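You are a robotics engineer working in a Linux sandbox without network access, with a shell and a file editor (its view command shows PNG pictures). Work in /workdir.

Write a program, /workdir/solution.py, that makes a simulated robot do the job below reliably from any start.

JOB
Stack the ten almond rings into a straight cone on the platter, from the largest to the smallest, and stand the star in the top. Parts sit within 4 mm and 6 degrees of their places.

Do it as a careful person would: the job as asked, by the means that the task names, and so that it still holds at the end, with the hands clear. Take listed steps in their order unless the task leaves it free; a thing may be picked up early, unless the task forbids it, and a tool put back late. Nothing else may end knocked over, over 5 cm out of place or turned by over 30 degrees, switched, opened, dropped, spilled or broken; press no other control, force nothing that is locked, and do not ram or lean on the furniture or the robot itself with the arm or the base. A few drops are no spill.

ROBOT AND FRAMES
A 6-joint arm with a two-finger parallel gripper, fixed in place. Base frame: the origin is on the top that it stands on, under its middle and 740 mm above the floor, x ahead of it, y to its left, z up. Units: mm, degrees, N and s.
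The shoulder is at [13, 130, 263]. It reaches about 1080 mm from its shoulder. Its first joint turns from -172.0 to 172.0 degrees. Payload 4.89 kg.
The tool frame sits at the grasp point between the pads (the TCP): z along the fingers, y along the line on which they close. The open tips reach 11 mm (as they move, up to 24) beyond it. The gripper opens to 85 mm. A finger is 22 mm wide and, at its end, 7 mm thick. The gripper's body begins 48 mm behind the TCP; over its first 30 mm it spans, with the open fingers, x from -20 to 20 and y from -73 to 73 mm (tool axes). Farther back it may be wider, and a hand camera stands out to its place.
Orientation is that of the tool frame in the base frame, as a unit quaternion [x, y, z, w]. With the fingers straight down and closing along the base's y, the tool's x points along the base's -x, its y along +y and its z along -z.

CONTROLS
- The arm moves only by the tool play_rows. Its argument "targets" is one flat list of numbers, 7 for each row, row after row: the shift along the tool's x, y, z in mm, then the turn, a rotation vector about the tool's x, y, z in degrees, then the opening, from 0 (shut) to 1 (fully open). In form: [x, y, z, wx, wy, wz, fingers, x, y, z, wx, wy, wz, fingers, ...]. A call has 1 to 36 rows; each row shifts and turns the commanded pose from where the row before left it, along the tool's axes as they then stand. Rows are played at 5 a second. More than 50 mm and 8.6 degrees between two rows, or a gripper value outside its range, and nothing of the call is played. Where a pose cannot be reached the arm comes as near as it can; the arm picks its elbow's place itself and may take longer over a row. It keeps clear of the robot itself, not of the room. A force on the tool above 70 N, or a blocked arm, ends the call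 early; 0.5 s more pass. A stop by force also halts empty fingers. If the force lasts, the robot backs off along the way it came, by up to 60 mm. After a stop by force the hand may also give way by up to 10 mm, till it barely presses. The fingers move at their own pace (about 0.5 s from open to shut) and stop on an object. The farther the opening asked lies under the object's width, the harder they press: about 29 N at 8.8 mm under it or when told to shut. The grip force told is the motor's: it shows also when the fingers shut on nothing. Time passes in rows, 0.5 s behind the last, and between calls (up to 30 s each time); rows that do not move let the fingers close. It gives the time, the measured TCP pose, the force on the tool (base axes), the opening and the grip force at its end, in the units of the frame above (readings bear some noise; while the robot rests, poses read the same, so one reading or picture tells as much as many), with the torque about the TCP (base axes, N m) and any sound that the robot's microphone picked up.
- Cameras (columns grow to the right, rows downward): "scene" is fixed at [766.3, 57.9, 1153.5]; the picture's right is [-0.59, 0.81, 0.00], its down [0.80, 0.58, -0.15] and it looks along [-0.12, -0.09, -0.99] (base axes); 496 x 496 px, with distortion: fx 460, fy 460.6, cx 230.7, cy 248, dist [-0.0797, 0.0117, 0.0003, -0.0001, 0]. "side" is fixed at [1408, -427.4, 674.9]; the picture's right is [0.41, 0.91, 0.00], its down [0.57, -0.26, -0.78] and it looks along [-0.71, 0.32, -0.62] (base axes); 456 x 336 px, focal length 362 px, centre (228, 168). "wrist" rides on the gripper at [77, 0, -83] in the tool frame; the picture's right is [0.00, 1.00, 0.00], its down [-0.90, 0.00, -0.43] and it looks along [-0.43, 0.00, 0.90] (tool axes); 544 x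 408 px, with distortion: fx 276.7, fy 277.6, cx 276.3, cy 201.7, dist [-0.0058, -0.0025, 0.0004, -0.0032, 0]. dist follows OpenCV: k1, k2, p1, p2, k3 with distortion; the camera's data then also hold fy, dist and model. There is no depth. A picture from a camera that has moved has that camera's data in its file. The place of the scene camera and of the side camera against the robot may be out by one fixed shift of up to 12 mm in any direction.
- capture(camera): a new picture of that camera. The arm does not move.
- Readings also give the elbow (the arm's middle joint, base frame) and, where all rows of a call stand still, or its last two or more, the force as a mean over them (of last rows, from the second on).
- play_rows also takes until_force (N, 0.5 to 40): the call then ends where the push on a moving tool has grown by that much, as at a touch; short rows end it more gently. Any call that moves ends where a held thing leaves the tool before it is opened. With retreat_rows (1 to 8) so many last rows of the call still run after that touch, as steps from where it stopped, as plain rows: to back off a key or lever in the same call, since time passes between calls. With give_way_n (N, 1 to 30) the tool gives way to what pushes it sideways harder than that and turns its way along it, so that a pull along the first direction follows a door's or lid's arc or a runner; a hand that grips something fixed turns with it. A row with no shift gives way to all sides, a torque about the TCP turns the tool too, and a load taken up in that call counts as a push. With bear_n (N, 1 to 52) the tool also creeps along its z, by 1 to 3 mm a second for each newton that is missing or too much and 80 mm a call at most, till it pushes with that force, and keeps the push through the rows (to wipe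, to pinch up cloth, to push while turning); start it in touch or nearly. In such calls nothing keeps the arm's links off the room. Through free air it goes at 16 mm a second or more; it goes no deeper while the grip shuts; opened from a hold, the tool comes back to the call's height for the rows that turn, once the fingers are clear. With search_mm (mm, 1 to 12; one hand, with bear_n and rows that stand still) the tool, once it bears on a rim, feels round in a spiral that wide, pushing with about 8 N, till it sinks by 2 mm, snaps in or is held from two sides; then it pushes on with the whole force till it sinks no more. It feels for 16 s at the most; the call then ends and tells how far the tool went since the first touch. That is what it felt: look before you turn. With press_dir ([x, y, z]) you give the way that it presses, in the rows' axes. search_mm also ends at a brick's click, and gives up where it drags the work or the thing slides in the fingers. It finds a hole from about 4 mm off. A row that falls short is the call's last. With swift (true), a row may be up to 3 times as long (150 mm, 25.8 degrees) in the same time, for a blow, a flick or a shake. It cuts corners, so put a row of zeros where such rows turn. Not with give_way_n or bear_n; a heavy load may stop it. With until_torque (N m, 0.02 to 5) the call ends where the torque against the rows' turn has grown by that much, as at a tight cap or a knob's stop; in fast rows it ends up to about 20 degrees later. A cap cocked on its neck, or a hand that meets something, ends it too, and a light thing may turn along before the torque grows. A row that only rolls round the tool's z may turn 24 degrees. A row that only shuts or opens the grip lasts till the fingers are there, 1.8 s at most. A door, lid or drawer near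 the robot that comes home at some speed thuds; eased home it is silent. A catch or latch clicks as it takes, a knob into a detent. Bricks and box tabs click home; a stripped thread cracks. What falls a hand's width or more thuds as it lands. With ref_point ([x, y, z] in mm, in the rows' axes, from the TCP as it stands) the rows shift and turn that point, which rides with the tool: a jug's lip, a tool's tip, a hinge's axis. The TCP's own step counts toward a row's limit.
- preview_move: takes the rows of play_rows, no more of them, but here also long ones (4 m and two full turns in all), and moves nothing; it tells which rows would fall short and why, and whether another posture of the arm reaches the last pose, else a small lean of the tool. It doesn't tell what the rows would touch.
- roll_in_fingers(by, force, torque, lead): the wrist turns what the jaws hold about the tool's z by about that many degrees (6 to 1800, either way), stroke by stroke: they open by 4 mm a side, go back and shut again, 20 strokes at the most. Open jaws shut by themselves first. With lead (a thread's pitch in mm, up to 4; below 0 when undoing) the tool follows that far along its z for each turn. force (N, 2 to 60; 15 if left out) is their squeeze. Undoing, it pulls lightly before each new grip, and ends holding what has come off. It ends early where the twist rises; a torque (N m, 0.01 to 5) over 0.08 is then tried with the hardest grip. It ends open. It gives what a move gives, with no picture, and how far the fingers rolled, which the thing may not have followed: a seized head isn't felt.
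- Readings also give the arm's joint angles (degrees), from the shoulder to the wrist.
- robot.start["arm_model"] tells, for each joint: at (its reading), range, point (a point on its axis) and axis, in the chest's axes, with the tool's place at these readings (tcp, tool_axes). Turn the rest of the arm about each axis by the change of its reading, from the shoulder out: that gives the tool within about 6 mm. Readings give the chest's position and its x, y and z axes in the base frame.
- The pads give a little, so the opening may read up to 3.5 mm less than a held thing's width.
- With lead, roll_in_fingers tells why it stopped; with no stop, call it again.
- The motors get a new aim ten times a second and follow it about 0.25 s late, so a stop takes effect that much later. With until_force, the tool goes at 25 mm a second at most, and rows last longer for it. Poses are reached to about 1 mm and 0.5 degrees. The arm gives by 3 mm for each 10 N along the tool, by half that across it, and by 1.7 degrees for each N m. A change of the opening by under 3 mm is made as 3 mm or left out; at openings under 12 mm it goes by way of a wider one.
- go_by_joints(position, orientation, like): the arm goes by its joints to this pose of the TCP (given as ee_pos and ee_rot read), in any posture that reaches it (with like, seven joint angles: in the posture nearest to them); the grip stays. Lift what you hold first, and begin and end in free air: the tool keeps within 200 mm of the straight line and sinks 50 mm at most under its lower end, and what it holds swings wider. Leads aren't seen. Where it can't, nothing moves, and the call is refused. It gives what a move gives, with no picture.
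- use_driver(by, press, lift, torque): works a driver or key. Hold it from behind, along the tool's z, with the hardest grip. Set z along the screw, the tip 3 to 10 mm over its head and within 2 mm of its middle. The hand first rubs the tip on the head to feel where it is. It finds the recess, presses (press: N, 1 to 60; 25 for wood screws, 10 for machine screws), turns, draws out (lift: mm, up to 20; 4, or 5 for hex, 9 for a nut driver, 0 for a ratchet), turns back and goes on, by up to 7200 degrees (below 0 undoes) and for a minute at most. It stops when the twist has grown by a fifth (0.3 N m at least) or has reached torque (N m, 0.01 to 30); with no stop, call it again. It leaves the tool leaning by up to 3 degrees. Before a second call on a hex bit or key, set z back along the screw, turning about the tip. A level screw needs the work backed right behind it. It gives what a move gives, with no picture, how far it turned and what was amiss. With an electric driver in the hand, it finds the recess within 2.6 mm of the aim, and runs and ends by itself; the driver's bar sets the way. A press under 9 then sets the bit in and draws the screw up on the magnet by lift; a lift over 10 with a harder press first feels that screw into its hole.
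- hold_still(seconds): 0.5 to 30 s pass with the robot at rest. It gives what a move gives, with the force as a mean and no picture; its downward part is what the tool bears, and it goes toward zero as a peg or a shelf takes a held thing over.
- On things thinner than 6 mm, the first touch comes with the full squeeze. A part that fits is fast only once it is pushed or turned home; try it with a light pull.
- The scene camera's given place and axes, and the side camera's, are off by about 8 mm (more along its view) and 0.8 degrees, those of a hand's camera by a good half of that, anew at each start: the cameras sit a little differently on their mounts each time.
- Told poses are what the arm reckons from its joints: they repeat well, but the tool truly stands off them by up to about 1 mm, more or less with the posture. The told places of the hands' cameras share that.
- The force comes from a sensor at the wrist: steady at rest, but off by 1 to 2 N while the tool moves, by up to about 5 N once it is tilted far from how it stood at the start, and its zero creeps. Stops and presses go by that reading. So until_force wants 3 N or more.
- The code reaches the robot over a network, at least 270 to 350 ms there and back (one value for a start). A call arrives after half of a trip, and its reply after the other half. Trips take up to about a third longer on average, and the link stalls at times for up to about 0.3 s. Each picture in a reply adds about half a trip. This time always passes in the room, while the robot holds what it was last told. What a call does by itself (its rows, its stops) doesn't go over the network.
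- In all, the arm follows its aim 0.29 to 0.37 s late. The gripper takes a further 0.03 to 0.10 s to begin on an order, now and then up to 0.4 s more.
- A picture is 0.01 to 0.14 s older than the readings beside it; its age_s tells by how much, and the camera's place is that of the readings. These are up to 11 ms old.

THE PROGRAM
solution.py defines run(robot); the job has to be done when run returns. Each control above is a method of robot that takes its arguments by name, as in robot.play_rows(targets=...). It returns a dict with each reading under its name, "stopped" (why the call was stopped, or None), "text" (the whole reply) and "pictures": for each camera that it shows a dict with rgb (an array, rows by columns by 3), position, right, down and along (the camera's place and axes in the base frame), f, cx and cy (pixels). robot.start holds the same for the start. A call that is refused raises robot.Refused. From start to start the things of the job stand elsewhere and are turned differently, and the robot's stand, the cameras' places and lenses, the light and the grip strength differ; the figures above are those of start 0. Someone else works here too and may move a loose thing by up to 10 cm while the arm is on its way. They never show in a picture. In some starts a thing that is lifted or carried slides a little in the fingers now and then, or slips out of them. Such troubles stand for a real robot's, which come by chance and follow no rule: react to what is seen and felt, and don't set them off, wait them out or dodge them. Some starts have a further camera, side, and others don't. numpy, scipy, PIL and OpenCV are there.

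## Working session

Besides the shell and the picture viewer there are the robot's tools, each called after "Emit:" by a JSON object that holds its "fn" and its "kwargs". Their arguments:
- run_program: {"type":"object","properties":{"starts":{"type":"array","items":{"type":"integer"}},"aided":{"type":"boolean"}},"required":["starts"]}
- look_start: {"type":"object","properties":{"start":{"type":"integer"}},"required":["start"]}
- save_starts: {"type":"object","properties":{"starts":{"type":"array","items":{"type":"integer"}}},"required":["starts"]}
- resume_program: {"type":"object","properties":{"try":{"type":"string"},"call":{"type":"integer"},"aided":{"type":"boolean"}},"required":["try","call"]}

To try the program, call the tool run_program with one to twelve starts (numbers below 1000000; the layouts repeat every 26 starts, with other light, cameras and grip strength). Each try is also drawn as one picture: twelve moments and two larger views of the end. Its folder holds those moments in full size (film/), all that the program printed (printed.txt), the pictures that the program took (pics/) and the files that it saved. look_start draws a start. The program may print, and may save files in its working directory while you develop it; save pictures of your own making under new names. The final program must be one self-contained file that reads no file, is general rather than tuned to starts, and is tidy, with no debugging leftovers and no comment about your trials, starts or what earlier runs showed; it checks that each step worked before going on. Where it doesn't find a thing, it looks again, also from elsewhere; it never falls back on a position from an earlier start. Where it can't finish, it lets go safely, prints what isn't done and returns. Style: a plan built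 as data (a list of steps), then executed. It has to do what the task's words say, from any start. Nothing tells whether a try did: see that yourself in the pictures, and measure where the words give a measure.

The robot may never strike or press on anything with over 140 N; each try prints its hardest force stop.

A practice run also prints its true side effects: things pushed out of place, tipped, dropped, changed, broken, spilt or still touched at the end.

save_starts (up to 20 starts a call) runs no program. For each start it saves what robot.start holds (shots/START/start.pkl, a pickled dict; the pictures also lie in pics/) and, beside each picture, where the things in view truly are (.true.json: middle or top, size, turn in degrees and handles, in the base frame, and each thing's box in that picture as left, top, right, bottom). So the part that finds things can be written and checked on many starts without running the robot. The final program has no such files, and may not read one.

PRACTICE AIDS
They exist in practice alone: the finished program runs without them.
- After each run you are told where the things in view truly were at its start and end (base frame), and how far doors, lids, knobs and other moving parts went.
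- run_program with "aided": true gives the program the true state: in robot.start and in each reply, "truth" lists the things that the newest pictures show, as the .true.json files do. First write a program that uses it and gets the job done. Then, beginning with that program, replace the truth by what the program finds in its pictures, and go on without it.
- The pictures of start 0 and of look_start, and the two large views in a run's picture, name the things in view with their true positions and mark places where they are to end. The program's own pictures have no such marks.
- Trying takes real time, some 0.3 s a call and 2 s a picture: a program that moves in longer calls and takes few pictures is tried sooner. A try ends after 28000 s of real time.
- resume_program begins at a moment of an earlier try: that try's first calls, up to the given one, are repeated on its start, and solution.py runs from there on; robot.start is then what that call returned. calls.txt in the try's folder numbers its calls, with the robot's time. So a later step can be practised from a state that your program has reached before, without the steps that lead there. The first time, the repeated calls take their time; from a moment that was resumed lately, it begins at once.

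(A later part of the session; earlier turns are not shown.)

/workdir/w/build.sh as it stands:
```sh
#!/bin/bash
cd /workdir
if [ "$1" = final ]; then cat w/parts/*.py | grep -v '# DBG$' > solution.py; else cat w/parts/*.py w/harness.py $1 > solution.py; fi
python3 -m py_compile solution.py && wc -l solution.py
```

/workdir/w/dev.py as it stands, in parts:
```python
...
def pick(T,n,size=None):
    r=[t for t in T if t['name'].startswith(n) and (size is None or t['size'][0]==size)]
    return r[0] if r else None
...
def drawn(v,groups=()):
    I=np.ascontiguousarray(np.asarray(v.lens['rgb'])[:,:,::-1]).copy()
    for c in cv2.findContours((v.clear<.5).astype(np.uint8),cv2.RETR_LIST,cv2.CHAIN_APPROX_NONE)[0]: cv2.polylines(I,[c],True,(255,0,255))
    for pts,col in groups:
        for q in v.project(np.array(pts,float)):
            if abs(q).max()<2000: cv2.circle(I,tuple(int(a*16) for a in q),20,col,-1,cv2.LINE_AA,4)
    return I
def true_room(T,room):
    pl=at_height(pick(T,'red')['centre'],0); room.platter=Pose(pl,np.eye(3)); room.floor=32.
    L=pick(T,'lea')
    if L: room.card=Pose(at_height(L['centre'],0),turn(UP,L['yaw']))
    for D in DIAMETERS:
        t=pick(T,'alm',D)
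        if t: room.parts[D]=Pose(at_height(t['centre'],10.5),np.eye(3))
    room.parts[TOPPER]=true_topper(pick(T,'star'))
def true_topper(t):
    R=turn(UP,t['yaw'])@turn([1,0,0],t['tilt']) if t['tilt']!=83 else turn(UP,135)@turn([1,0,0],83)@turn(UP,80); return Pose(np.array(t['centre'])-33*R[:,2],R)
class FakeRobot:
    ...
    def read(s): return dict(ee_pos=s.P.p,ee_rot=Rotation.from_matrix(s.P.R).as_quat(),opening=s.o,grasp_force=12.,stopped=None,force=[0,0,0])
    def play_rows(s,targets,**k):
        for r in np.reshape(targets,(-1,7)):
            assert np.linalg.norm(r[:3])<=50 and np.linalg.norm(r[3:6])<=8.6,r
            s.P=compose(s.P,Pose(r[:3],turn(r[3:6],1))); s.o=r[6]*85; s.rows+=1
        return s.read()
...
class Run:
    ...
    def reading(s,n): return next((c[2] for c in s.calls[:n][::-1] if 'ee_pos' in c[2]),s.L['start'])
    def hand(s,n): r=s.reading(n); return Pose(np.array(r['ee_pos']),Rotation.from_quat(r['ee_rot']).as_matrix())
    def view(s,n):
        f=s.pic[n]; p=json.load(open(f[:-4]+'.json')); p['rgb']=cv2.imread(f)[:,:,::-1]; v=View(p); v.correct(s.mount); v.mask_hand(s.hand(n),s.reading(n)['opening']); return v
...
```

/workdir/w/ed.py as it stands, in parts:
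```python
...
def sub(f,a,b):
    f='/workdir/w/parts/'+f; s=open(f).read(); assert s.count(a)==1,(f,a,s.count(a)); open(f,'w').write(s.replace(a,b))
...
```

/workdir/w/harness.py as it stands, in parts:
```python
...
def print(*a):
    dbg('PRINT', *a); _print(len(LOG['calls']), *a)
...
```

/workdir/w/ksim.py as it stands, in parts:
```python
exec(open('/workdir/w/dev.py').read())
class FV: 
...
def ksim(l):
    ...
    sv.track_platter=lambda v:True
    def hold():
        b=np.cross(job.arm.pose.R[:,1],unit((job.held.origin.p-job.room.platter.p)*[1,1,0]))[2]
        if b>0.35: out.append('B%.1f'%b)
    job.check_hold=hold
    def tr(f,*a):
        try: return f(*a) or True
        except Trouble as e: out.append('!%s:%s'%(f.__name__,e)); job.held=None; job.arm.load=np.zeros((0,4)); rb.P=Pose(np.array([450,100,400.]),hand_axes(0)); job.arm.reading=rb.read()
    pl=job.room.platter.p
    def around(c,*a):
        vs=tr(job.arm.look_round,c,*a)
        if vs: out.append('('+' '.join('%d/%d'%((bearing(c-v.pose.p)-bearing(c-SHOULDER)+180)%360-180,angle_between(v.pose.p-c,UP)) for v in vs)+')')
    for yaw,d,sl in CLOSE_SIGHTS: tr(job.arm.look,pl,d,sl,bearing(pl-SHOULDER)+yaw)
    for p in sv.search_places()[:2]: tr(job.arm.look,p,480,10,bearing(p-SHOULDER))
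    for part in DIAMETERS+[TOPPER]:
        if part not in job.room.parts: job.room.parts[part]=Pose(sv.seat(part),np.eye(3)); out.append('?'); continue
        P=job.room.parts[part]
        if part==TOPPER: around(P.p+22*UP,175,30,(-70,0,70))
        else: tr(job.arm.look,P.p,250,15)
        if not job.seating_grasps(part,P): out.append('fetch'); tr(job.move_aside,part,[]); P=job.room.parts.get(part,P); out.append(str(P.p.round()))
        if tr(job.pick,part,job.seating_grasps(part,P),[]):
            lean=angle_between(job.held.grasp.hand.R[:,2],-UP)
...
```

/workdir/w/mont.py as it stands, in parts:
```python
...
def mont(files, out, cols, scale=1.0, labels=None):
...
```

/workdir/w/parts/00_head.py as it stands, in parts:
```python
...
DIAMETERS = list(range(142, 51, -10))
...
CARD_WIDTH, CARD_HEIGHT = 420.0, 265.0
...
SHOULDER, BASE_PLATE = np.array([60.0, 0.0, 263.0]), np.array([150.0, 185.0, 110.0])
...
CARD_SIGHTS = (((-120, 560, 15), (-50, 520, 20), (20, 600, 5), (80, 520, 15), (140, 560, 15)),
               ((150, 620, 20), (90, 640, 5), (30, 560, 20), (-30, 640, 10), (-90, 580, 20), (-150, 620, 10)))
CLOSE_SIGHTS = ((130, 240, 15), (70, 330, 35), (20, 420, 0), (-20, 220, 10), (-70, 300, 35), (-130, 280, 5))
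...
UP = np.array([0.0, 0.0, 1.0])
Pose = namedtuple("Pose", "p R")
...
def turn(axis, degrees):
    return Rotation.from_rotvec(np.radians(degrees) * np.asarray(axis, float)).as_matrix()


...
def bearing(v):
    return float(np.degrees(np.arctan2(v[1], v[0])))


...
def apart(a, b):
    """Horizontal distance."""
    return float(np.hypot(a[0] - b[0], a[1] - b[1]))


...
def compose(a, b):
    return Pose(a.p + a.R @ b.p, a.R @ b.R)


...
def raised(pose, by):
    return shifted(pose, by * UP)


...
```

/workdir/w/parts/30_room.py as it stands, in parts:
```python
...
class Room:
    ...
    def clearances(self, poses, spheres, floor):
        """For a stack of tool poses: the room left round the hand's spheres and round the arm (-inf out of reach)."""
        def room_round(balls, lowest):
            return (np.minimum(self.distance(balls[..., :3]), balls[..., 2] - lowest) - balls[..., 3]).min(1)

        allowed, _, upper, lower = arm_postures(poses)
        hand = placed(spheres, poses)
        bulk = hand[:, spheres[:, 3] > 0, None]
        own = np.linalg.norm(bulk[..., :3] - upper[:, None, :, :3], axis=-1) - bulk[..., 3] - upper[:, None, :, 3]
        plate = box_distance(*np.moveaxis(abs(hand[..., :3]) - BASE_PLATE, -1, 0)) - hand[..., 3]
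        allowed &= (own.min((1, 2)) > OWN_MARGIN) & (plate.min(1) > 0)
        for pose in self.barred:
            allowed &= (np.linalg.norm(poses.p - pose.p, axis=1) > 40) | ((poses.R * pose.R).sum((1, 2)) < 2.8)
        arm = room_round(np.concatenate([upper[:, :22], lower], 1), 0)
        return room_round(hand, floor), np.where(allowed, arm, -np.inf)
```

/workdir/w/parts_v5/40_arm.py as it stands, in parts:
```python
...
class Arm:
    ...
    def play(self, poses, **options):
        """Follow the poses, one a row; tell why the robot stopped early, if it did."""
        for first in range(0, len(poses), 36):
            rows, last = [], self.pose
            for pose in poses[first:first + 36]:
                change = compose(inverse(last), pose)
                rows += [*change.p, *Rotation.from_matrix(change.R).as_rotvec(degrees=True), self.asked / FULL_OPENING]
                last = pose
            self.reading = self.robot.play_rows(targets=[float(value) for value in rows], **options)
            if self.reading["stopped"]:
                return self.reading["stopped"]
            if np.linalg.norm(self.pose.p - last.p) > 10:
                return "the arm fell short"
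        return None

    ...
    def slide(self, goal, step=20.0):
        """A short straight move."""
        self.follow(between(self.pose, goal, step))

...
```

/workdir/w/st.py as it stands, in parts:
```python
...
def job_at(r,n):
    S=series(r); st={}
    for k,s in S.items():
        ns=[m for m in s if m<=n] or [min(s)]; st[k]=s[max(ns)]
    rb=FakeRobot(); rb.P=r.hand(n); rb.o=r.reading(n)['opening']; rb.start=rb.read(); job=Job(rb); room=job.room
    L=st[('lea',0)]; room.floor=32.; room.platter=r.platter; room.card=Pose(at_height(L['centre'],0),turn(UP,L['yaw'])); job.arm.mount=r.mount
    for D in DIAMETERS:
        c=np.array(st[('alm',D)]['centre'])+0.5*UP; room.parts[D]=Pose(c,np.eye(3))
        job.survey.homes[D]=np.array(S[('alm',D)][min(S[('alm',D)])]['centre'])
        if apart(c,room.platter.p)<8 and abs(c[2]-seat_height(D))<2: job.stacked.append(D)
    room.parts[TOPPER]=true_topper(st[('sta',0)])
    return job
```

```bash
cd /workdir/w && cat > e.py <<'E'
exec(open('ed.py').read())
sub('30_room.py','''        for pose in self.barred:
            allowed &= (np.linalg.norm(poses.p - pose.p, axis=1) > 40) | ((poses.R * pose.R).sum((1, 2)) < 2.8)
        arm = room_round(np.concatenate([upper[:, :22], lower], 1), 0)
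''','''        arm = room_round(np.concatenate([upper[:, :22], lower], 1), 0)
        for pose in self.barred:
            gap = np.linalg.norm(poses.p - pose.p, axis=1) + 70 * np.linalg.norm(poses.R - pose.R, axis=(1, 2))
            arm = np.minimum(arm, gap - 15)
''')
sub('40_arm.py','''            if self.reading["stopped"]:
                return self.reading["stopped"]
            if np.linalg.norm(self.pose.p - last.p) > 10:
                return "the arm fell short"
''','''            stopped = self.reading["stopped"]
            if not stopped and np.linalg.norm(self.pose.p - last.p) > 10:
                stopped = "the arm was blocked short of its goal"
            if stopped:
                if "blocked" in stopped:
                    self.room.barred += [self.pose, poses[-1]]
                return stopped
''')
E
python3 e.py
python3 - <<'E'
s=open('/workdir/w/dev.py').read()
s=s.replace("""    for D in DIAMETERS:
        t=pick(T,'alm',D)
        if t: room.parts[D]""","""    room.table=true_table(pl,L['yaw'])
    for D in DIAMETERS:
        t=pick(T,'alm',D)
        if t: room.parts[D]""")
s=s.replace("def true_topper(t):","""def true_table(pl,yaw):
    R=turn(UP,45*round(yaw/45)); u,w,_=pl@R; wr=round((-w-135-285)/50)*50+285
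    return Pose(R@[u,-wr,0],R)
def true_topper(t):""")
open('/workdir/w/dev.py','w').write(s)
s=open('/workdir/w/st.py').read()
s=s.replace("job.arm.mount=r.mount","job.arm.mount=r.mount; room.table=true_table(r.platter.p,L['yaw'])")
open('/workdir/w/st.py','w').write(s)
s=open('/workdir/w/ksim.py').read()
s=s.replace("    for yaw,d,sl in CLOSE_SIGHTS:","""    keep=job.room.table,job.room.card,job.room.parts,job.room.floor; job.room.table=job.room.card=None; job.room.parts={}; job.room.floor=CARD_HEIGHT
    for yaw,d,sl in CARD_SIGHTS[0]+CARD_SIGHTS[1]:
        v=tr(job.arm.look,pl,d,sl,bearing(pl-SHOULDER)+yaw)
        if v:
            e=(bearing(job.arm.pose.R[:,1])-90-bearing(pl-SHOULDER)-yaw+180)%360-180
            if abs(e)>10: out.append('c%d>%+d'%(yaw,e))
    job.room.table,job.room.card,job.room.parts,job.room.floor=keep
    for yaw,d,sl in CLOSE_SIGHTS:""").replace("Pool(6)","Pool(2)")
s=s.replace("if vs: out.append('('","if vs and (len(vs)<3 or 0): out.append('('")
open('/workdir/w/ksim.py','w').write(s)
E
time python3 ksim.py
```

```text
0 c-50>-20 c150>-20 c30>+19 132/15 72a/10 52a/20 rows 1268 8s
1 fetch [615. 184.   3.] 52a/5 toppera/60 rows 1377 10s
2 c150>-20 c30>-20 toppera/60 rows 1277 8s
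3 c150>-20 c30>-40 52a/5 rows 1275 8s
4 c20>+20 c150>+80 c30>-59 c-30>-40 72a/10 rows 1378 9s
5 c150>-20 c30>+40 132/20 fetch [ 725. -371.    2.] !pick:there is no way to grip it rows 1324 9s
6 c80>+20 c150>-20 c30>-39 132/10 52a/15 toppera/60 rows 1299 9s
7 c80>+20 c150>-20 c30>-39 52a/10 rows 1271 9s
8 c150>-20 c30>+20 72a/5 52a/10 rows 1264 8s
9 c30>+19 toppera/30 rows 1279 8s
10 c150>-20 c30>+20 72a/10 52a/5 toppera/60 rows 1327 8s
11 c150>-20 c30>+20 132/10 72a/5 52a/15 toppera/60 rows 1301 8s
12 c30>+20 fetch [ 336. -230.   12.] toppera/50 rows 1410 11s
13 c150>-20 c30>+40 52a/10 rows 1288 8s
14 c80>+20 c150>-20 c30>-39 52a/10 rows 1301 8s
15 c150>-20 c30>+20 52a/10 rows 1276 8s
16 c150>-20 c30>+20 132/5 72a/5 52a/15 rows 1316 8s
17 fetch [599. 191.   2.] rows 1353 9s
18 c80>+19 c150>-20 c30>-40 52a/10 rows 1294 8s
19 72a/5 52a/5 rows 1286 8s
20 c80>+20 c150>-20 c30>-39 c-30>-20 52a/10 rows 1296 8s
21 c150>-20 c30>+20 72a/10 62a/5 toppera/60 rows 1311 8s
22 c80>+40 c150>-20 c30>-60 132/10 52a/20 rows 1297 8s
23 c150>-20 c30>-40 72a/5 52a/5 rows 1295 8s
24 102/5 72a/10 rows 1292 7s
25 c150>-20 c30>+40 132/5 52a/15 rows 1267 8s
real	1m55.126s
user	3m31.385s
sys	0m3.879s
```

```bash
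cd /workdir/w && sed -i 's/^            def play_rows/XX/' dev.py && python3 - <<'E'
s=open('/workdir/w/ksim.py').read()
s=s.replace("    pl=job.room.platter.p\n","""    pl=job.room.platter.p
    def creep(goal):
        if job.held: goal=raised(goal,2.5 if apart(compose(goal,job.held.pose).p,pl)<20 else 8)
        job.arm.slide(goal); return 2.5 if job.held else 0
    job.arm.creep=creep
""")
open('/workdir/w/ksim.py','w').write(s)
E
python3 ksim.py 5 1 12 17; grep -h "aside\|grasp" /workdir/runs/*_start109/dbg.txt | tail -4
```

```text
5 c150>-20 c30>+40 132/20 fetch [ 725. -371.   10.] rows 1097 9s
1 fetch [615. 184.  11.] 52a/5 toppera/60 rows 1095 10s
12 c30>+20 fetch [ 336. -230.   20.] toppera/40 rows 1141 11s
17 fetch [599. 191.  10.] rows 1077 9s
251 grasp [229.4 105.8 30.8] 28 52
257 aside [725.0 -370.1 10.5] t0.0 [727.0 -368.3 29.2] t152.1
269 grasp [723.8 -370.4 26.9] 1 52
300 grasp [422.2 278.4 36.0] 0 34.0
```

```bash
cd /workdir && w/build.sh && cat w/ana2.py
```

```text
1613 solution.py
exec(open('/workdir/w/ana.py').read().split('def moves')[0])
def partof(r,n):
    m=[x for x in r.dbg('meas') if x[0]<=n][-1][1].split()[1]; return m if m=='topper' else int(m)
def tr(r,n,p): return r.true(n,'star') if p=='topper' else r.true(n,'alm',p)
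def sup(s): return s.split(' s')[-1].split()[0]
def inhand(r):
    out=[]
    for d in r.dbg('inhand'):
        p=partof(r,d[0]); t=tr(r,d[0],p); E=Pose(*d[2][1]); F=Pose(*d[2][2]); c=lambda P:P.p+33*P.R[:,2]*(p=='topper')
        e,f=t['centre']-c(E),t['centre']-c(F); g=[x for x in r.dbg('grasp') if x[0]<d[0]][-1][1].split()
        out.append('%s%s%s e%.0f f%.0f t%d/%.0f s%s'%(str(p)[:3],'w' if g[-1]=='15.0' else 'a',g[-2],np.linalg.norm(e),np.linalg.norm(f),t['tilt'],tilt_of(F),sup(d[1])[1:]))
    return out
def cones(r):
    for d in r.dbg('cone'):
        band=d[2][1][0]; pl=np.array(r.true(d[0],'red')['centre']); ss=re.findall(r' s(\d\.\d\d)',d[1])
        es=[((P[0]-band)-(np.array(r.true(d[0],'alm',D)['centre'])-pl))[:2] for D,P in zip(DIAMETERS,d[2][2:])]
        print('   cone',d[0],'band s'+ss[0],'min s'+min(ss[1:]),'err',' '.join('%.1f'%np.linalg.norm(e) for e in es),'maxoff %.1f'%max(apart(P[0],band) for P in d[2][2:]))
import re
if __name__=='__main__':
  for d in sorted(sum([glob.glob('/workdir/runs/%s_start*'%a) for a in sys.argv[2:]],[])):
    r=Run(d); print(d[-12:])
    if 'i' in sys.argv[1]: print('  ',' | '.join(inhand(r)))
    if 'c' in sys.argv[1]: 
        r.dbg0=r.dbg; L=r.dbg('cone'); L=[x for k,x in enumerate(L) if k==0 or len(x[2])>len(L[k-1][2]) or k==len(L)-1]; r.dbg=lambda k:L if k=='cone' else r.dbg0(k); cones(r)
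    if 'k' in sys.argv[1]: print('   miss',' '.join(x[1].split()[-1] for x in r.dbg('check')),'| hover',' '.join(x[1].split(' s')[1][1:4] for x in r.dbg('hover')),'| plat',min(x[1].split(' s')[1] for x in r.dbg('plat')))
    if 's' in sys.argv[1]:
        for x in r.dbg('crown'): t=r.true(x[0],'star'); F=Pose(*x[2][2]); print('   ',x[1],'true',t['centre'],t['tilt'],'fit',F.p+33*F.R[:,2],[y[1].split()[1] for y in r.dbg('down')][-1])
```

Emit:
{"fn": "run_program", "kwargs": {"starts": [90,220,87,76], "aided": true}}

```text
start 90: the program ran to its end; ended at 604 s after 301 calls; force stops 0; side effects: none; picture: runs/022_start90/film.png
truly, at the start (base frame, mm): red rimmed platter middle [599.0, -3.0, 7.0], turned 45.0 degrees; almond ring middle [336.0, -230.0, 10.0], turned 45.0 degrees; almond ring middle [845.0, 266.0, 10.0], turned 78.0 degrees; almond ring middle [834.0, 45.0, 10.0], turned 115.0 degrees; almond ring middle [440.0, -112.0, 10.0], turned 156.0 degrees; almond ring middle [723.0, 167.0, 10.0], turned -171.0 degrees; almond ring middle [548.0, -193.0, 10.0], turned -47.0 degrees; almond ring middle [925.0, 146.0, 10.0], turned -97.0 degrees; almond ring middle [412.0, -431.0, 10.0], turned 53.0 degrees; almond ring middle [336.0, -230.0, 10.0], turned -19.0 degrees; almond ring middle [845.0, 266.0, 10.0], turned 14.0 degrees; star topper middle [1105.0, 190.0, 19.0], turned 155.0 degrees; leaflet middle [500.0, 267.0, 133.0], turned 41.0 degrees; sweet bun middle [95.0, 459.0, 286.0]; chocolate cookie middle [90.0, 435.0, 119.0], turned 39.0 degrees; cherry cookie middle [149.0, 503.0, 119.0], turned 57.0 degrees
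truly, at the end (base frame, mm): red rimmed platter middle [599.0, -3.0, 7.0], turned 45.0 degrees; almond ring middle [599.0, -3.0, 14.0], turned 60.0 degrees; almond ring middle [599.0, -3.0, 27.0], turned 62.0 degrees; almond ring middle [599.0, -4.0, 40.0], turned 116.0 degrees; almond ring middle [600.0, -3.0, 53.0], turned 140.0 degrees; almond ring middle [599.0, -3.0, 66.0], turned 171.0 degrees; almond ring middle [599.0, -2.0, 79.0], turned -17.0 degrees; almond ring middle [925.0, 146.0, 10.0], turned -97.0 degrees; almond ring middle [412.0, -431.0, 10.0], turned 53.0 degrees; almond ring middle [336.0, -230.0, 10.0], turned -19.0 degrees; almond ring middle [845.0, 266.0, 10.0], turned 14.0 degrees; star topper middle [1105.0, 190.0, 19.0], turned 155.0 degrees; leaflet middle [500.0, 267.0, 133.0], turned 41.0 degrees; chocolate cookie middle [90.0, 435.0, 119.0], turned 39.0 degrees; cherry cookie middle [149.0, 503.0, 119.0], turned 57.0 degrees; sweet bun middle [95.0, 459.0, 286.0]
126 stack the 102 mm ring: stopped in row 5: the held thing left the tool; the commanded pose is now the measured one
209 stack the 82 mm ring: the fingers found nothing
254 stack the 82 mm ring: the fingers found nothing
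282 stack the 82 mm ring: the fingers found nothing
284 stack the 82 mm ring: the arm was blocked short of its goal
286 stack the 82 mm ring: the arm was blocked short of its goal
288 stack the 82 mm ring: the arm was blocked short of its goal
290 stack the 82 mm ring: the arm was blocked short of its goal
300 stack the 82 mm ring: no free way for the arm
301 Not done: stack the 82 mm ring; check that the cone is straight; stack the 72 mm ring; stack the 62 mm ring; stack the 52 mm ring; check that the cone is straight; stand the star in the top; check that the cone is straight; take the hand clear

start 220: the program ran to its end; ended at 643 s after 331 calls; force stops 0; side effects: none; picture: runs/022_start220/film.png
truly, at the start (base frame, mm): red rimmed platter middle [599.0, -3.0, 7.0], turned 45.0 degrees; almond ring middle [336.0, -230.0, 10.0], turned 45.0 degrees; almond ring middle [845.0, 266.0, 10.0], turned 78.0 degrees; almond ring middle [834.0, 45.0, 10.0], turned 115.0 degrees; almond ring middle [440.0, -112.0, 10.0], turned 156.0 degrees; almond ring middle [723.0, 167.0, 10.0], turned -171.0 degrees; almond ring middle [548.0, -193.0, 10.0], turned -47.0 degrees; almond ring middle [925.0, 146.0, 10.0], turned -97.0 degrees; almond ring middle [412.0, -431.0, 10.0], turned 53.0 degrees; almond ring middle [336.0, -230.0, 10.0], turned -19.0 degrees; almond ring middle [845.0, 266.0, 10.0], turned 14.0 degrees; star topper middle [1105.0, 190.0, 19.0], turned 155.0 degrees; leaflet middle [500.0, 267.0, 133.0], turned 41.0 degrees; lined cookie sheet middle [839.0, 162.0, 7.0], turned 41.0 degrees
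truly, at the end (base frame, mm): red rimmed platter middle [599.0, -3.0, 7.0], turned 45.0 degrees; almond ring middle [599.0, -4.0, 14.0], turned 58.0 degrees; almond ring middle [599.0, -4.0, 27.0], turned 63.0 degrees; almond ring middle [599.0, -3.0, 40.0], turned 115.0 degrees; almond ring middle [599.0, -3.0, 53.0], turned 141.0 degrees; almond ring middle [599.0, -4.0, 66.0], turned 174.0 degrees; almond ring middle [601.0, -4.0, 79.0], turned -152.0 degrees; almond ring middle [599.0, -3.0, 92.0], turned -111.0 degrees; almond ring middle [599.0, -4.0, 105.0], turned 98.0 degrees; almond ring middle [599.0, -4.0, 118.0], turned 26.0 degrees; almond ring middle [599.0, -5.0, 131.0], turned -15.0 degrees; star topper middle [598.0, -4.0, 159.0], turned -149.0 degrees; leaflet middle [500.0, 267.0, 133.0], turned 41.0 degrees; lined cookie sheet middle [438.0, -233.0, 7.0], turned 45.0 degrees
331 The cone is stacked and the star stands in its top.

start 87: the program ran to its end; ended at 565 s after 290 calls; force stops 0; side effects: none; picture: runs/022_start87/film.png
truly, at the start (base frame, mm): red rimmed platter middle [605.0, -11.0, 7.0], turned 45.0 degrees; almond ring middle [336.0, -230.0, 10.0], turned 45.0 degrees; almond ring middle [819.0, 263.0, 10.0], turned 81.0 degrees; almond ring middle [822.0, 42.0, 10.0], turned 118.0 degrees; almond ring middle [440.0, -112.0, 10.0], turned 156.0 degrees; almond ring middle [703.0, 157.0, 10.0], turned -168.0 degrees; almond ring middle [506.0, -322.0, 10.0], turned -140.0 degrees; almond ring middle [907.0, 149.0, 10.0], turned -94.0 degrees; almond ring middle [458.0, -441.0, 10.0], turned -16.0 degrees; almond ring middle [336.0, -230.0, 10.0], turned -19.0 degrees; almond ring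 middle [819.0, 263.0, 10.0], turned 17.0 degrees; star topper middle [989.0, 221.0, 33.0], turned 133.0 degrees; lined cookie sheet middle [438.0, -233.0, 7.0], turned 45.0 degrees
truly, at the end (base frame, mm): red rimmed platter middle [605.0, -11.0, 7.0], turned 45.0 degrees; almond ring middle [604.0, -11.0, 14.0], turned 59.0 degrees; almond ring middle [605.0, -11.0, 27.0], turned 66.0 degrees; almond ring middle [604.0, -10.0, 40.0], turned 118.0 degrees; almond ring middle [605.0, -10.0, 53.0], turned 142.0 degrees; almond ring middle [604.0, -12.0, 66.0], turned 177.0 degrees; almond ring middle [605.0, -11.0, 79.0], turned 115.0 degrees; almond ring middle [606.0, -12.0, 92.0], turned -108.0 degrees; almond ring middle [606.0, -11.0, 105.0], turned -121.0 degrees; almond ring middle [606.0, -10.0, 118.0], turned -31.0 degrees; almond ring middle [605.0, -11.0, 131.0], turned 18.0 degrees; star topper middle [606.0, -11.0, 159.0], turned 119.0 degrees; leaflet middle [468.0, 220.0, 133.0], turned 43.0 degrees; lined cookie sheet middle [438.0, -233.0, 7.0], turned 45.0 degrees
290 The cone is stacked and the star stands in its top.

start 76: the program ran to its end; ended at 628 s after 332 calls; force stops 0; side effects: none; picture: runs/022_start76/film.png
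truly, at the start (base frame, mm): red rimmed platter middle [679.0, -1.0, 7.0], turned 132.0 degrees; almond ring middle [866.0, -301.0, 10.0], turned 135.0 degrees; almond ring middle [361.0, 202.0, 10.0], turned 164.0 degrees; almond ring middle [580.0, 177.0, 10.0], turned -159.0 degrees; almond ring middle [748.0, -197.0, 10.0], turned -114.0 degrees; almond ring middle [451.0, 74.0, 10.0], turned -85.0 degrees; almond ring middle [887.0, -83.0, 10.0], turned -155.0 degrees; almond ring middle [485.0, 274.0, 10.0], turned -11.0 degrees; almond ring middle [986.0, -180.0, 10.0], turned 34.0 degrees; almond ring middle [866.0, -301.0, 10.0], turned 71.0 degrees; almond ring middle [361.0, 202.0, 10.0], turned 100.0 degrees; star topper middle [560.0, 352.0, 33.0], turned -130.0 degrees; lined cookie sheet middle [464.0, 190.0, 7.0], turned 127.0 degrees
truly, at the end (base frame, mm): red rimmed platter middle [679.0, -1.0, 7.0], turned 132.0 degrees; almond ring middle [680.0, -1.0, 14.0], turned 148.0 degrees; almond ring middle [679.0, -1.0, 27.0], turned -166.0 degrees; almond ring middle [681.0, 0.0, 40.0], turned -173.0 degrees; almond ring middle [681.0, -1.0, 53.0], turned -100.0 degrees; almond ring middle [679.0, -2.0, 66.0], turned -130.0 degrees; almond ring middle [679.0, -1.0, 79.0], turned -155.0 degrees; almond ring middle [678.0, -1.0, 92.0], turned -40.0 degrees; almond ring middle [680.0, 0.0, 105.0], turned -21.0 degrees; almond ring middle [680.0, -1.0, 118.0], turned 42.0 degrees; almond ring middle [680.0, -1.0, 131.0], turned 116.0 degrees; star topper middle [680.0, -1.0, 159.0], turned -165.0 degrees; leaflet middle [461.0, -229.0, 133.0], turned 136.0 degrees; lined cookie sheet middle [464.0, 190.0, 7.0], turned 127.0 degrees
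205 stack the 72 mm ring: stopped in row 4: the held thing left the tool; the commanded pose is now the measured one
332 The cone is stacked and the star stands in its top.
```

```bash
cd /workdir && grep -v "^[0-9]* \(low\|plat\)" runs/022_start90/dbg.txt | cut -c1-200 | awk '$1<50 || $1>180' | head -120; grep -l leant runs/022*/log.pkl
```

```text
13 cal [-1.7 -4.2 -1.1 -0.38 -0.07 0.20] [598.3 -1.6 0.49] [0.09 0.09 0.09 0.12 0.12]
13 mount [-1.7 -4.2 -1.1 -0.38 -0.07 0.20] t0.0 [598.3 -1.6 0.49] t0.0
13 flat <[500.8 267.5 0.49] t0.0 s0.94 v0.57>
13 flat <[492.5 98.0 0.49] t0.0 s0.85 v0.68>
25 cal [-4.0 -1.4 -6.5 -0.25 0.08 0.42] [598.9 -2.2 0.05] [0.11 0.31 0.09 0.05 0.20 0.11]
25 mount [-4.0 -1.4 -6.5 -0.25 0.08 0.42] t0.0 [598.9 -2.2 0.05] t0.0
29 map [102, 122, 82, 132, 'topper', 112, 92, 142, 52, 62]
31 meas 142 <[336.9 -228.9 11.4] t0.2 s0.92 v1.00>
34 hover <[336.8 -229.0 10.8] t0.6 s0.87 v0.76> <[336.8 -229.0 10.8] t0.6 s0.90 v0.89>
34 grasp [391.6 -197.3 31.4] 1 15.0
37 grip 2.3 14.1 8.2
39 grip 3.4 14.1 10.9
42 inhand [473.4 -110.5 62.1] t0.4 <[474.2 -110.1 61.6] t1.6 s0.77 v0.56>
46 down 0.6 [-0.30 -0.60 0.40] [599.4 -2.2 15.0] t0.2
183 check <[598.8 -0.19 79.5] t0.0 s1.00 v1.00> 1.9
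193 askew <[489.6 -43.9 33.4] t89.1 s0.69 v0.76> <[490.1 -44.3 33.0] t94.2 s0.15 v0.86>
193 meas 82 <[489.6 -43.9 33.4] t89.1 s0.69 v0.76>
195 grasp [482.7 -4.5 38.8] 40 15.0
198 grip 2.3 12.8 0.0
200 grip 4.3 10.4 0.2
202 grip 6.3 9.1 0.0
204 grip 8.3 6.4 0.0
206 grip 10.3 5.1 0.0
208 grip 12.3 2.4 0.3
209 PRINT stack the 82 mm ring: the fingers found nothing
220 askew <[466.4 42.3 5.5] t0.2 s1.00 v0.97> <[469.0 44.5 6.7] t1.2 s0.07 v0.98>
220 meas 82 <[466.4 42.3 5.5] t0.2 s1.00 v0.97>
226 cone <[599.1 -2.2 0.04] t0.0 s0.73 v1.00> <[599.2 -1.3 15.4] t0.0 s0.66 v1.00> <[598.9 -1.5 27.5] t0.0 s0.92 v1.00> <[599.4 -1.9 40.5] t0.0 s0.93 v1.00> <[600.4 -1.6 53.5] t0.0 s0.99 v1.00> <[598.
228 check <[598.1 0.02 79.5] t0.0 s1.00 v1.00> 2.1
238 askew <[337.0 -26.3 26.3] t45.4 s0.97 v0.91> <[338.9 -27.5 29.7] t52.6 s0.04 v0.94>
238 meas 82 <[337.0 -26.3 26.3] t45.4 s0.97 v0.91>
240 grasp [370.9 -43.1 35.7] 45 15.0
243 grip 2.3 12.5 0.2
245 grip 4.3 10.4 0.0
247 grip 6.3 9.1 0.0
249 grip 8.3 6.4 0.0
251 grip 10.3 4.5 0.1
253 grip 12.3 3.2 0.1
254 PRINT stack the 82 mm ring: the fingers found nothing
266 askew <[186.5 42.7 7.0] t14.1 s1.00 v0.98> <[188.2 39.6 10.2] t12.0 s0.10 v1.00>
266 meas 82 <[186.5 42.7 7.0] t14.1 s1.00 v0.98>
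268 grasp [219.4 56.7 25.9] 56 15.0
271 grip 2.3 13.1 0.1
273 grip 4.3 11.2 0.1
275 grip 6.3 8.0 0.1
277 grip 8.3 6.1 0.1
279 grip 10.3 4.5 0.2
281 grip 12.3 2.9 0.1
282 PRINT stack the 82 mm ring: the fingers found nothing
284 PRINT stack the 82 mm ring: the arm was blocked short of its goal
286 PRINT stack the 82 mm ring: the arm was blocked short of its goal
288 PRINT stack the 82 mm ring: the arm was blocked short of its goal
290 PRINT stack the 82 mm ring: the arm was blocked short of its goal
299 askew <[185.9 150.3 15.6] t16.9 s1.00 v1.00> <[181.5 150.3 16.7] t14.1 s0.03 v0.97>
299 meas 82 <[185.9 150.3 15.6] t16.9 s1.00 v1.00>
300 PRINT stack the 82 mm ring: no free way for the arm
301 PRINT Not done: stack the 82 mm ring; check that the cone is straight; stack the 72 mm ring; stack the 62 mm ring; stack the 52 mm ring; check that the cone is straight; stand the star in the top;
```

View /workdir/runs/022_start90/film.png

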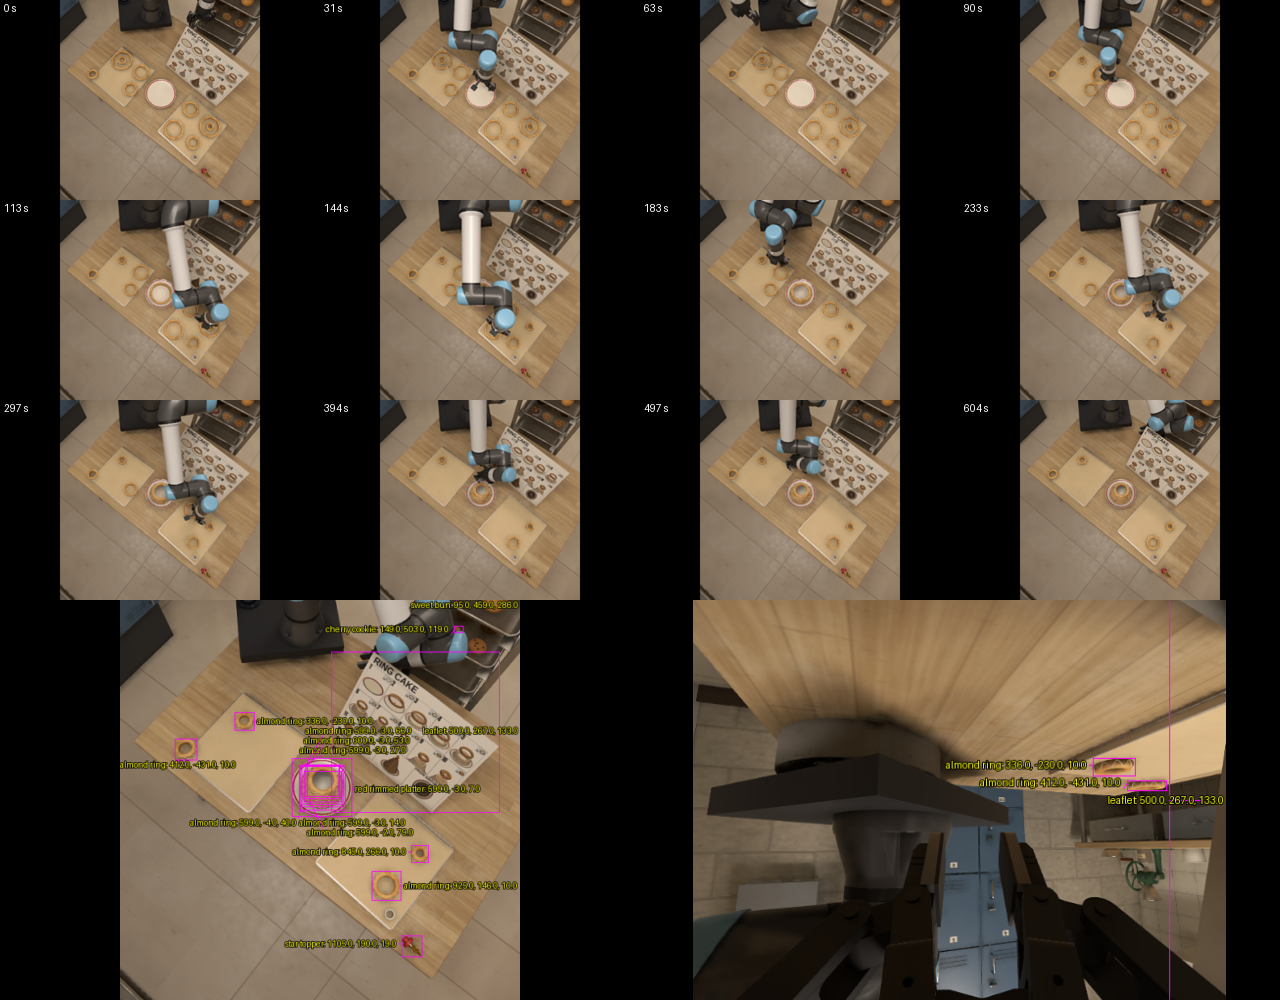

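```bash
cd /workdir/w && grep -v "^[0-9]* \(low\|plat\|grip\)" ../runs/022_start90/dbg.txt | cut -c1-170 | awk '$1>46 && $1<184'; cat > t60.py <<'E'
exec(open('dev.py').read())
r=Run('90'); ns=[n for n in sorted(r.pic) if 183<n<=193]
print(ns,[r.hand(n).p for n in ns])
ims=[drawn(r.view(n)) for n in ns]+[drawn(r.view(n)) for n in (27,29,31)]
mont(ims,'o.png',4,0.7,ns+[27,29,31])
E
python3 t60.py
```

```text
50 check <[599.0 -1.8 14.5] t0.0 s1.00 v1.00> 0.6
52 meas 132 <[844.2 266.7 10.5] t1.0 s0.94 v1.00>
55 hover <[844.5 266.7 10.4] t0.7 s0.86 v0.78> <[844.5 266.7 10.4] t0.7 s0.91 v0.90>
55 grasp [815.4 215.9 30.5] 1 15.0
63 inhand [707.4 116.3 74.8] t0.2 <[707.2 116.2 75.2] t0.6 s0.79 v0.55>
67 down 0.6 [0.70 0.00 0.80] [598.7 -2.4 28.1] t0.1
71 check <[599.0 -1.8 27.5] t0.0 s1.00 v1.00> 0.4
73 meas 122 <[833.8 46.8 10.1] t0.6 s0.90 v1.00>
76 hover <[834.3 46.4 10.4] t0.6 s0.86 v0.79> <[834.3 46.4 10.4] t0.6 s0.89 v0.90>
76 grasp [807.7 -0.02 30.4] 1 15.0
84 inhand [751.9 29.5 88.5] t0.3 <[752.4 29.2 88.0] t0.8 s0.81 v0.57>
88 down -0.3 [0.10 -0.20 0.80] [599.8 -3.2 39.9] t0.4
92 check <[599.5 -2.1 40.5] t0.0 s1.00 v1.00> 0.6
94 meas 112 <[440.3 -110.6 11.0] t0.2 s0.91 v1.00>
97 hover <[440.4 -111.0 10.7] t0.4 s0.84 v0.80> <[440.4 -111.0 10.7] t0.4 s0.88 v0.90>
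97 grasp [416.0 -153.1 30.3] 0 15.0
103 inhand [474.5 -87.2 101.8] t0.1 <[475.1 -88.3 102.4] t0.9 s0.69 v0.55>
107 down -0.3 [-0.10 -0.40 0.40] [599.5 -2.0 53.4] t0.1
111 check <[600.3 -2.1 53.5] t0.0 s1.00 v1.00> 1.3
117 cone <[599.3 -2.4 0.17] t0.0 s0.72 v1.00> <[599.4 -1.2 15.1] t0.0 s0.69 v1.00> <[599.1 -1.6 27.5] t0.0 s0.86 v1.00> <[599.5 -2.0 40.5] t0.0 s0.96 v1.00> <[600.4 -1.4 
119 meas 102 <[721.8 168.8 9.5] t1.6 s0.87 v1.00>
122 hover <[722.2 168.6 9.9] t0.2 s0.85 v0.80> <[722.2 168.6 9.9] t0.2 s0.87 v0.90>
122 grasp [764.2 179.9 29.8] 0 15.0
126 PRINT stack the 102 mm ring: stopped in row 5: the held thing left the tool; the commanded pose is now the measured one
126 lost 102 [722.6 169.8 64.5] t0.1
137 askew <[730.1 175.5 5.8] t1.8 s0.97 v0.91> <[730.4 175.0 10.5] t0.3 s0.83 v1.00>
137 meas 102 <[730.4 175.0 10.5] t0.3 s0.83 v1.00>
143 cone <[599.3 -2.5 0.28] t0.0 s0.76 v1.00> <[599.5 -1.3 15.3] t0.0 s0.64 v1.00> <[599.3 -1.7 27.6] t0.0 s0.90 v1.00> <[599.8 -2.1 40.6] t0.0 s0.93 v1.00> <[600.7 -1.6 
145 check <[599.9 -1.4 53.5] t0.0 s1.00 v1.00> 1.3
147 meas 102 <[730.2 175.1 9.8] t1.3 s0.88 v1.00>
150 hover <[730.5 174.8 10.1] t0.5 s0.86 v0.80> <[730.5 174.8 10.1] t0.5 s0.87 v0.91>
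150 grasp [772.4 186.2 30.2] 0 15.0
156 inhand [686.6 114.9 114.1] t0.2 <[687.4 114.8 115.1] t1.7 s0.77 v0.54>
160 down -0.2 [-0.20 -0.20 1.0] [598.7 -2.5 66.4] t0.4
164 check <[598.3 -0.69 66.5] t0.0 s1.00 v1.00> 1.3
166 meas 92 <[548.4 -191.5 10.0] t0.7 s0.90 v1.00>
169 hover <[548.3 -192.1 11.1] t0.9 s0.84 v0.82> <[548.3 -192.1 11.1] t0.9 s0.86 v0.91>
169 grasp [521.2 -219.1 31.6] 1 15.0
175 inhand [562.8 -138.6 127.2] t0.2 <[561.6 -138.5 127.5] t1.1 s0.84 v0.54>
179 down 1.3 [-0.40 -0.40 0.80] [599.2 -2.2 80.6] t0.5
183 check <[598.8 -0.19 79.5] t0.0 s1.00 v1.00> 1.9
[185, 187, 189, 191, 193] [array([ 552.2, -195.7,  167.5]), array([ 589.4, -300.3,  170.4]), array([ 435.4, -238.8,  169.3]), array([496.6, -84.7, 169.7]), array([ 651.1, -146.6,  170.7])]
```

View /workdir/w/o.png

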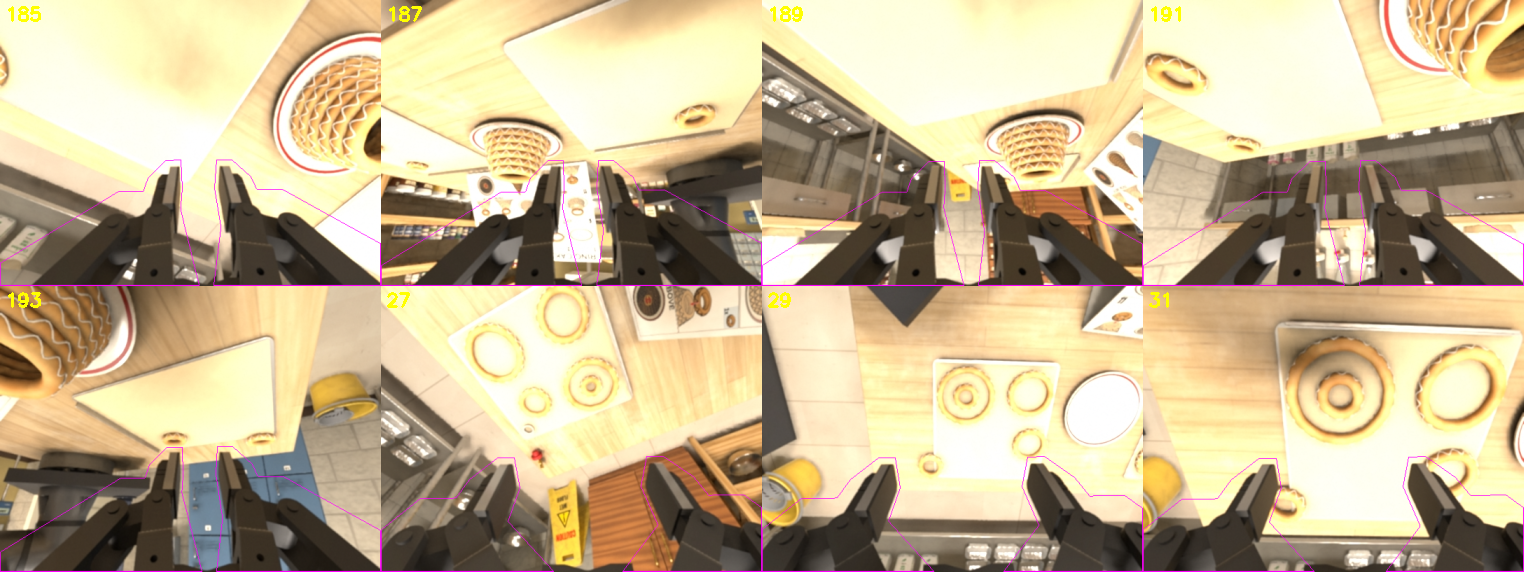

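```bash
cd /workdir/w && cat ana.py | head -30; for f in ../runs/*/dbg.txt; do grep -H askew $f | cut -c9-160; done; ls ../runs | tr '\n' ' '
```

```text
exec(open('/workdir/w/dev.py').read())
def series(r):
    S={}
    for n,c in enumerate([('s',{},r.L['start'])]+r.calls):
        for t in c[2].get('truth',[]):
            if 'size' in t and t['name'][:3] in('alm','sta','red','lea'):
                S.setdefault((t['name'][:3],int(t['size'][0]) if t['name'][0]=='a' else 0),{})[n]=t
    return S
def moves(r):
    for k,s in series(r).items():
        ns=sorted(s)
        for a,b in zip(ns,ns[1:]):
            d=np.linalg.norm(np.array(s[a]['centre'])-s[b]['centre'])
            near=min(np.linalg.norm(r.hand(n).p-s[a]['centre']) for n in range(a,b+1)) if d>5 else 0
            if d>5 and near>110: print('  MOVED',k,a,b,s[a]['centre'],s[b]['centre'],'near %.0f'%near)
def holds(r):
    out=[]
    for g in r.dbg('grasp'):
        n=g[0]; m=[x for x in r.dbg('meas') if x[0]<=n][-1][1].split()[1]; nx=[x for x in r.dbg('inhand') if n<x[0]<n+22]
        if m=='topper' or not nx: continue
        gs=[x for x in r.dbg('grip') if n<x[0]<nx[0][0]]; k=nx[0][0]
        t=r.true(k,'alm',int(m)); lean=int(g[1].split()[-2]); e=np.array(t['centre'])-nx[0][2][1][0]
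        if t['tilt']>2 or np.linalg.norm(e)>2.5 or (lean>12 and g[1].endswith('15.0')): out.append('%d:%s/l%d F%s>%.1f t%d e%s'%(k,m,lean,gs[-1][1].split()[-1],r.reading(k)['grasp_force'],t['tilt'],e.round()))
    print('  ',' | '.join(out))
if __name__=='__main__':
  for d in sorted(sum([glob.glob('/workdir/runs/%s_start*'%a) for a in sys.argv[1:]],[])):
    r=Run(d); print(d[-12:]); moves(r); holds(r)
017_start65/dbg.txt:242 askew <[319.0 102.0 8.9] t2.6 s0.83 v0.89> <[318.9 102.9 11.2] t2.4 s0.89 v0.97>
017_start66/dbg.txt:60 askew <[723.3 -299.2 9.9] t0.6 s0.90 v0.95> <[722.8 -299.5 10.8] t0.1 s0.92 v1.00>
017_start68/dbg.txt:53 askew <[760.9 -404.2 9.1] t0.9 s0.89 v0.94> <[760.4 -404.0 10.2] t0.1 s0.91 v1.00>
017_start68/dbg.txt:222 askew <[957.9 -280.7 9.5] t1.4 s0.89 v0.94> <[957.3 -280.8 10.4] t0.7 s0.85 v1.00>
017_start68/dbg.txt:244 askew <[957.9 -280.8 9.4] t1.2 s0.90 v0.94> <[957.3 -280.9 10.4] t0.5 s0.87 v1.00>
017_start68/dbg.txt:266 askew <[957.8 -280.9 9.4] t1.5 s0.89 v0.94> <[957.2 -281.1 10.5] t0.9 s0.86 v1.00>
017_start68/dbg.txt:288 askew <[957.8 -280.8 9.5] t1.3 s0.89 v0.94> <[957.2 -281.1 10.6] t0.8 s0.85 v1.00>
017_start68/dbg.txt:310 askew <[957.9 -280.8 9.3] t1.0 s0.89 v0.94> <[957.2 -281.0 10.4] t0.7 s0.86 v1.00>
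017_start68/dbg.txt:332 askew <[957.8 -280.9 9.5] t1.2 s0.90 v0.94> <[957.2 -281.0 10.5] t0.8 s0.85 v1.00>
017_start68/dbg.txt:354 askew <[957.9 -280.7 9.4] t1.3 s0.89 v0.93> <[957.4 -280.9 10.4] t0.7 s0.86 v1.00>
017_start69/dbg.txt:249 askew <[1073.6 -209.5 10.4] t1.9 s0.75 v0.85> <[1072.4 -209.3 11.7] t1.1 s0.72 v1.00>
017_start69/dbg.txt:292 askew <[1076.1 -208.5 9.9] t1.6 s0.76 v0.86> <[1074.4 -208.1 11.6] t1.0 s0.74 v1.00>
017_start69/dbg.txt:412 askew <[638.6 -26.7 32.8] t80.5 s0.84 v0.06> <[638.3 -27.5 31.9] t80.0 s0.25 v1.00>
017_start69/dbg.txt:443 askew <[635.7 -33.8 33.4] t79.9 s0.86 v0.06> <[637.0 -34.7 31.7] t80.0 s0.23 v1.00>
017_start69/dbg.txt:473 askew <[635.9 -31.9 33.4] t79.8 s0.86 v0.06> <[635.9 -34.1 31.9] t79.8 s0.24 v1.00>
017_start69/dbg.txt:503 askew <[635.3 -34.0 33.5] t80.0 s0.85 v0.06> <[637.1 -34.8 31.3] t80.4 s0.26 v1.00>
017_start69/dbg.txt:533 askew <[636.0 -34.0 33.3] t79.4 s0.85 v0.06> <[637.4 -35.1 30.6] t79.8 s0.25 v1.00>
017_start69/dbg.txt:563 askew <[635.5 -33.9 33.5] t80.2 s0.81 v0.06> <[637.0 -34.8 31.6] t81.0 s0.24 v1.00>
018_start71/dbg.txt:76 askew <[299.4 135.2 10.0] t0.2 s0.87 v0.92> <[299.1 135.1 10.8] t0.1 s0.89 v1.00>
018_start73/dbg.txt:72 askew <[309.9 191.6 9.7] t0.4 s0.88 v0.93> <[309.8 191.7 10.6] t0.1 s0.90 v1.00>
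018_start95/dbg.txt:179 askew <[500.4 207.9 10.4] t0.3 s0.83 v0.87> <[500.3 208.0 11.1] t0.1 s0.87 v0.95>
022_start76/dbg.txt:216 askew <[986.0 -183.0 9.4] t1.0 s0.90 v0.94> <[985.9 -183.1 10.6] t0.9 s0.92 v1.00>
022_start90/dbg.txt:137 askew <[730.1 175.5 5.8] t1.8 s0.97 v0.91> <[730.4 175.0 10.5] t0.3 s0.83 v1.00>
022_start90/dbg.txt:193 askew <[489.6 -43.9 33.4] t89.1 s0.69 v0.76> <[490.1 -44.3 33.0] t94.2 s0.15 v0.86>
022_start90/dbg.txt:220 askew <[466.4 42.3 5.5] t0.2 s1.00 v0.97> <[469.0 44.5 6.7] t1.2 s0.07 v0.98>
022_start90/dbg.txt:238 askew <[337.0 -26.3 26.3] t45.4 s0.97 v0.91> <[338.9 -27.5 29.7] t52.6 s0.04 v0.94>
022_start90/dbg.txt:266 askew <[186.5 42.7 7.0] t14.1 s1.00 v0.98> <[188.2 39.6 10.2] t12.0 s0.10 v1.00>
022_start90/dbg.txt:299 askew <[185.9 150.3 15.6] t16.9 s1.00 v1.00> <[181.5 150.3 16.7] t14.1 s0.03 v0.97>
003_start0 003_start2 004_start0 004_start2 005_start0 006_start0 006_start2 006_start3 006_start5 007_start0 007_start2 007_start7 008_start53 008_start56 008_start64 009_start52 010_start52 011_start52 012_start52 012_start53 012_start54 013_start54 014_start55 014_start56 014_start57 014_start58 014_start59 014_start60 014_start61 014_start62 015_start58 016_start60 017_start65 017_start66 017_start67 017_start68 017_start69 017_start70 018_start71 018_start73 018_start83 018_start90 018_start94 018_start95 020_start109 020_start220 020_start90 021_start142 022_start220 022_start76 022_start87 022_start90 
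```

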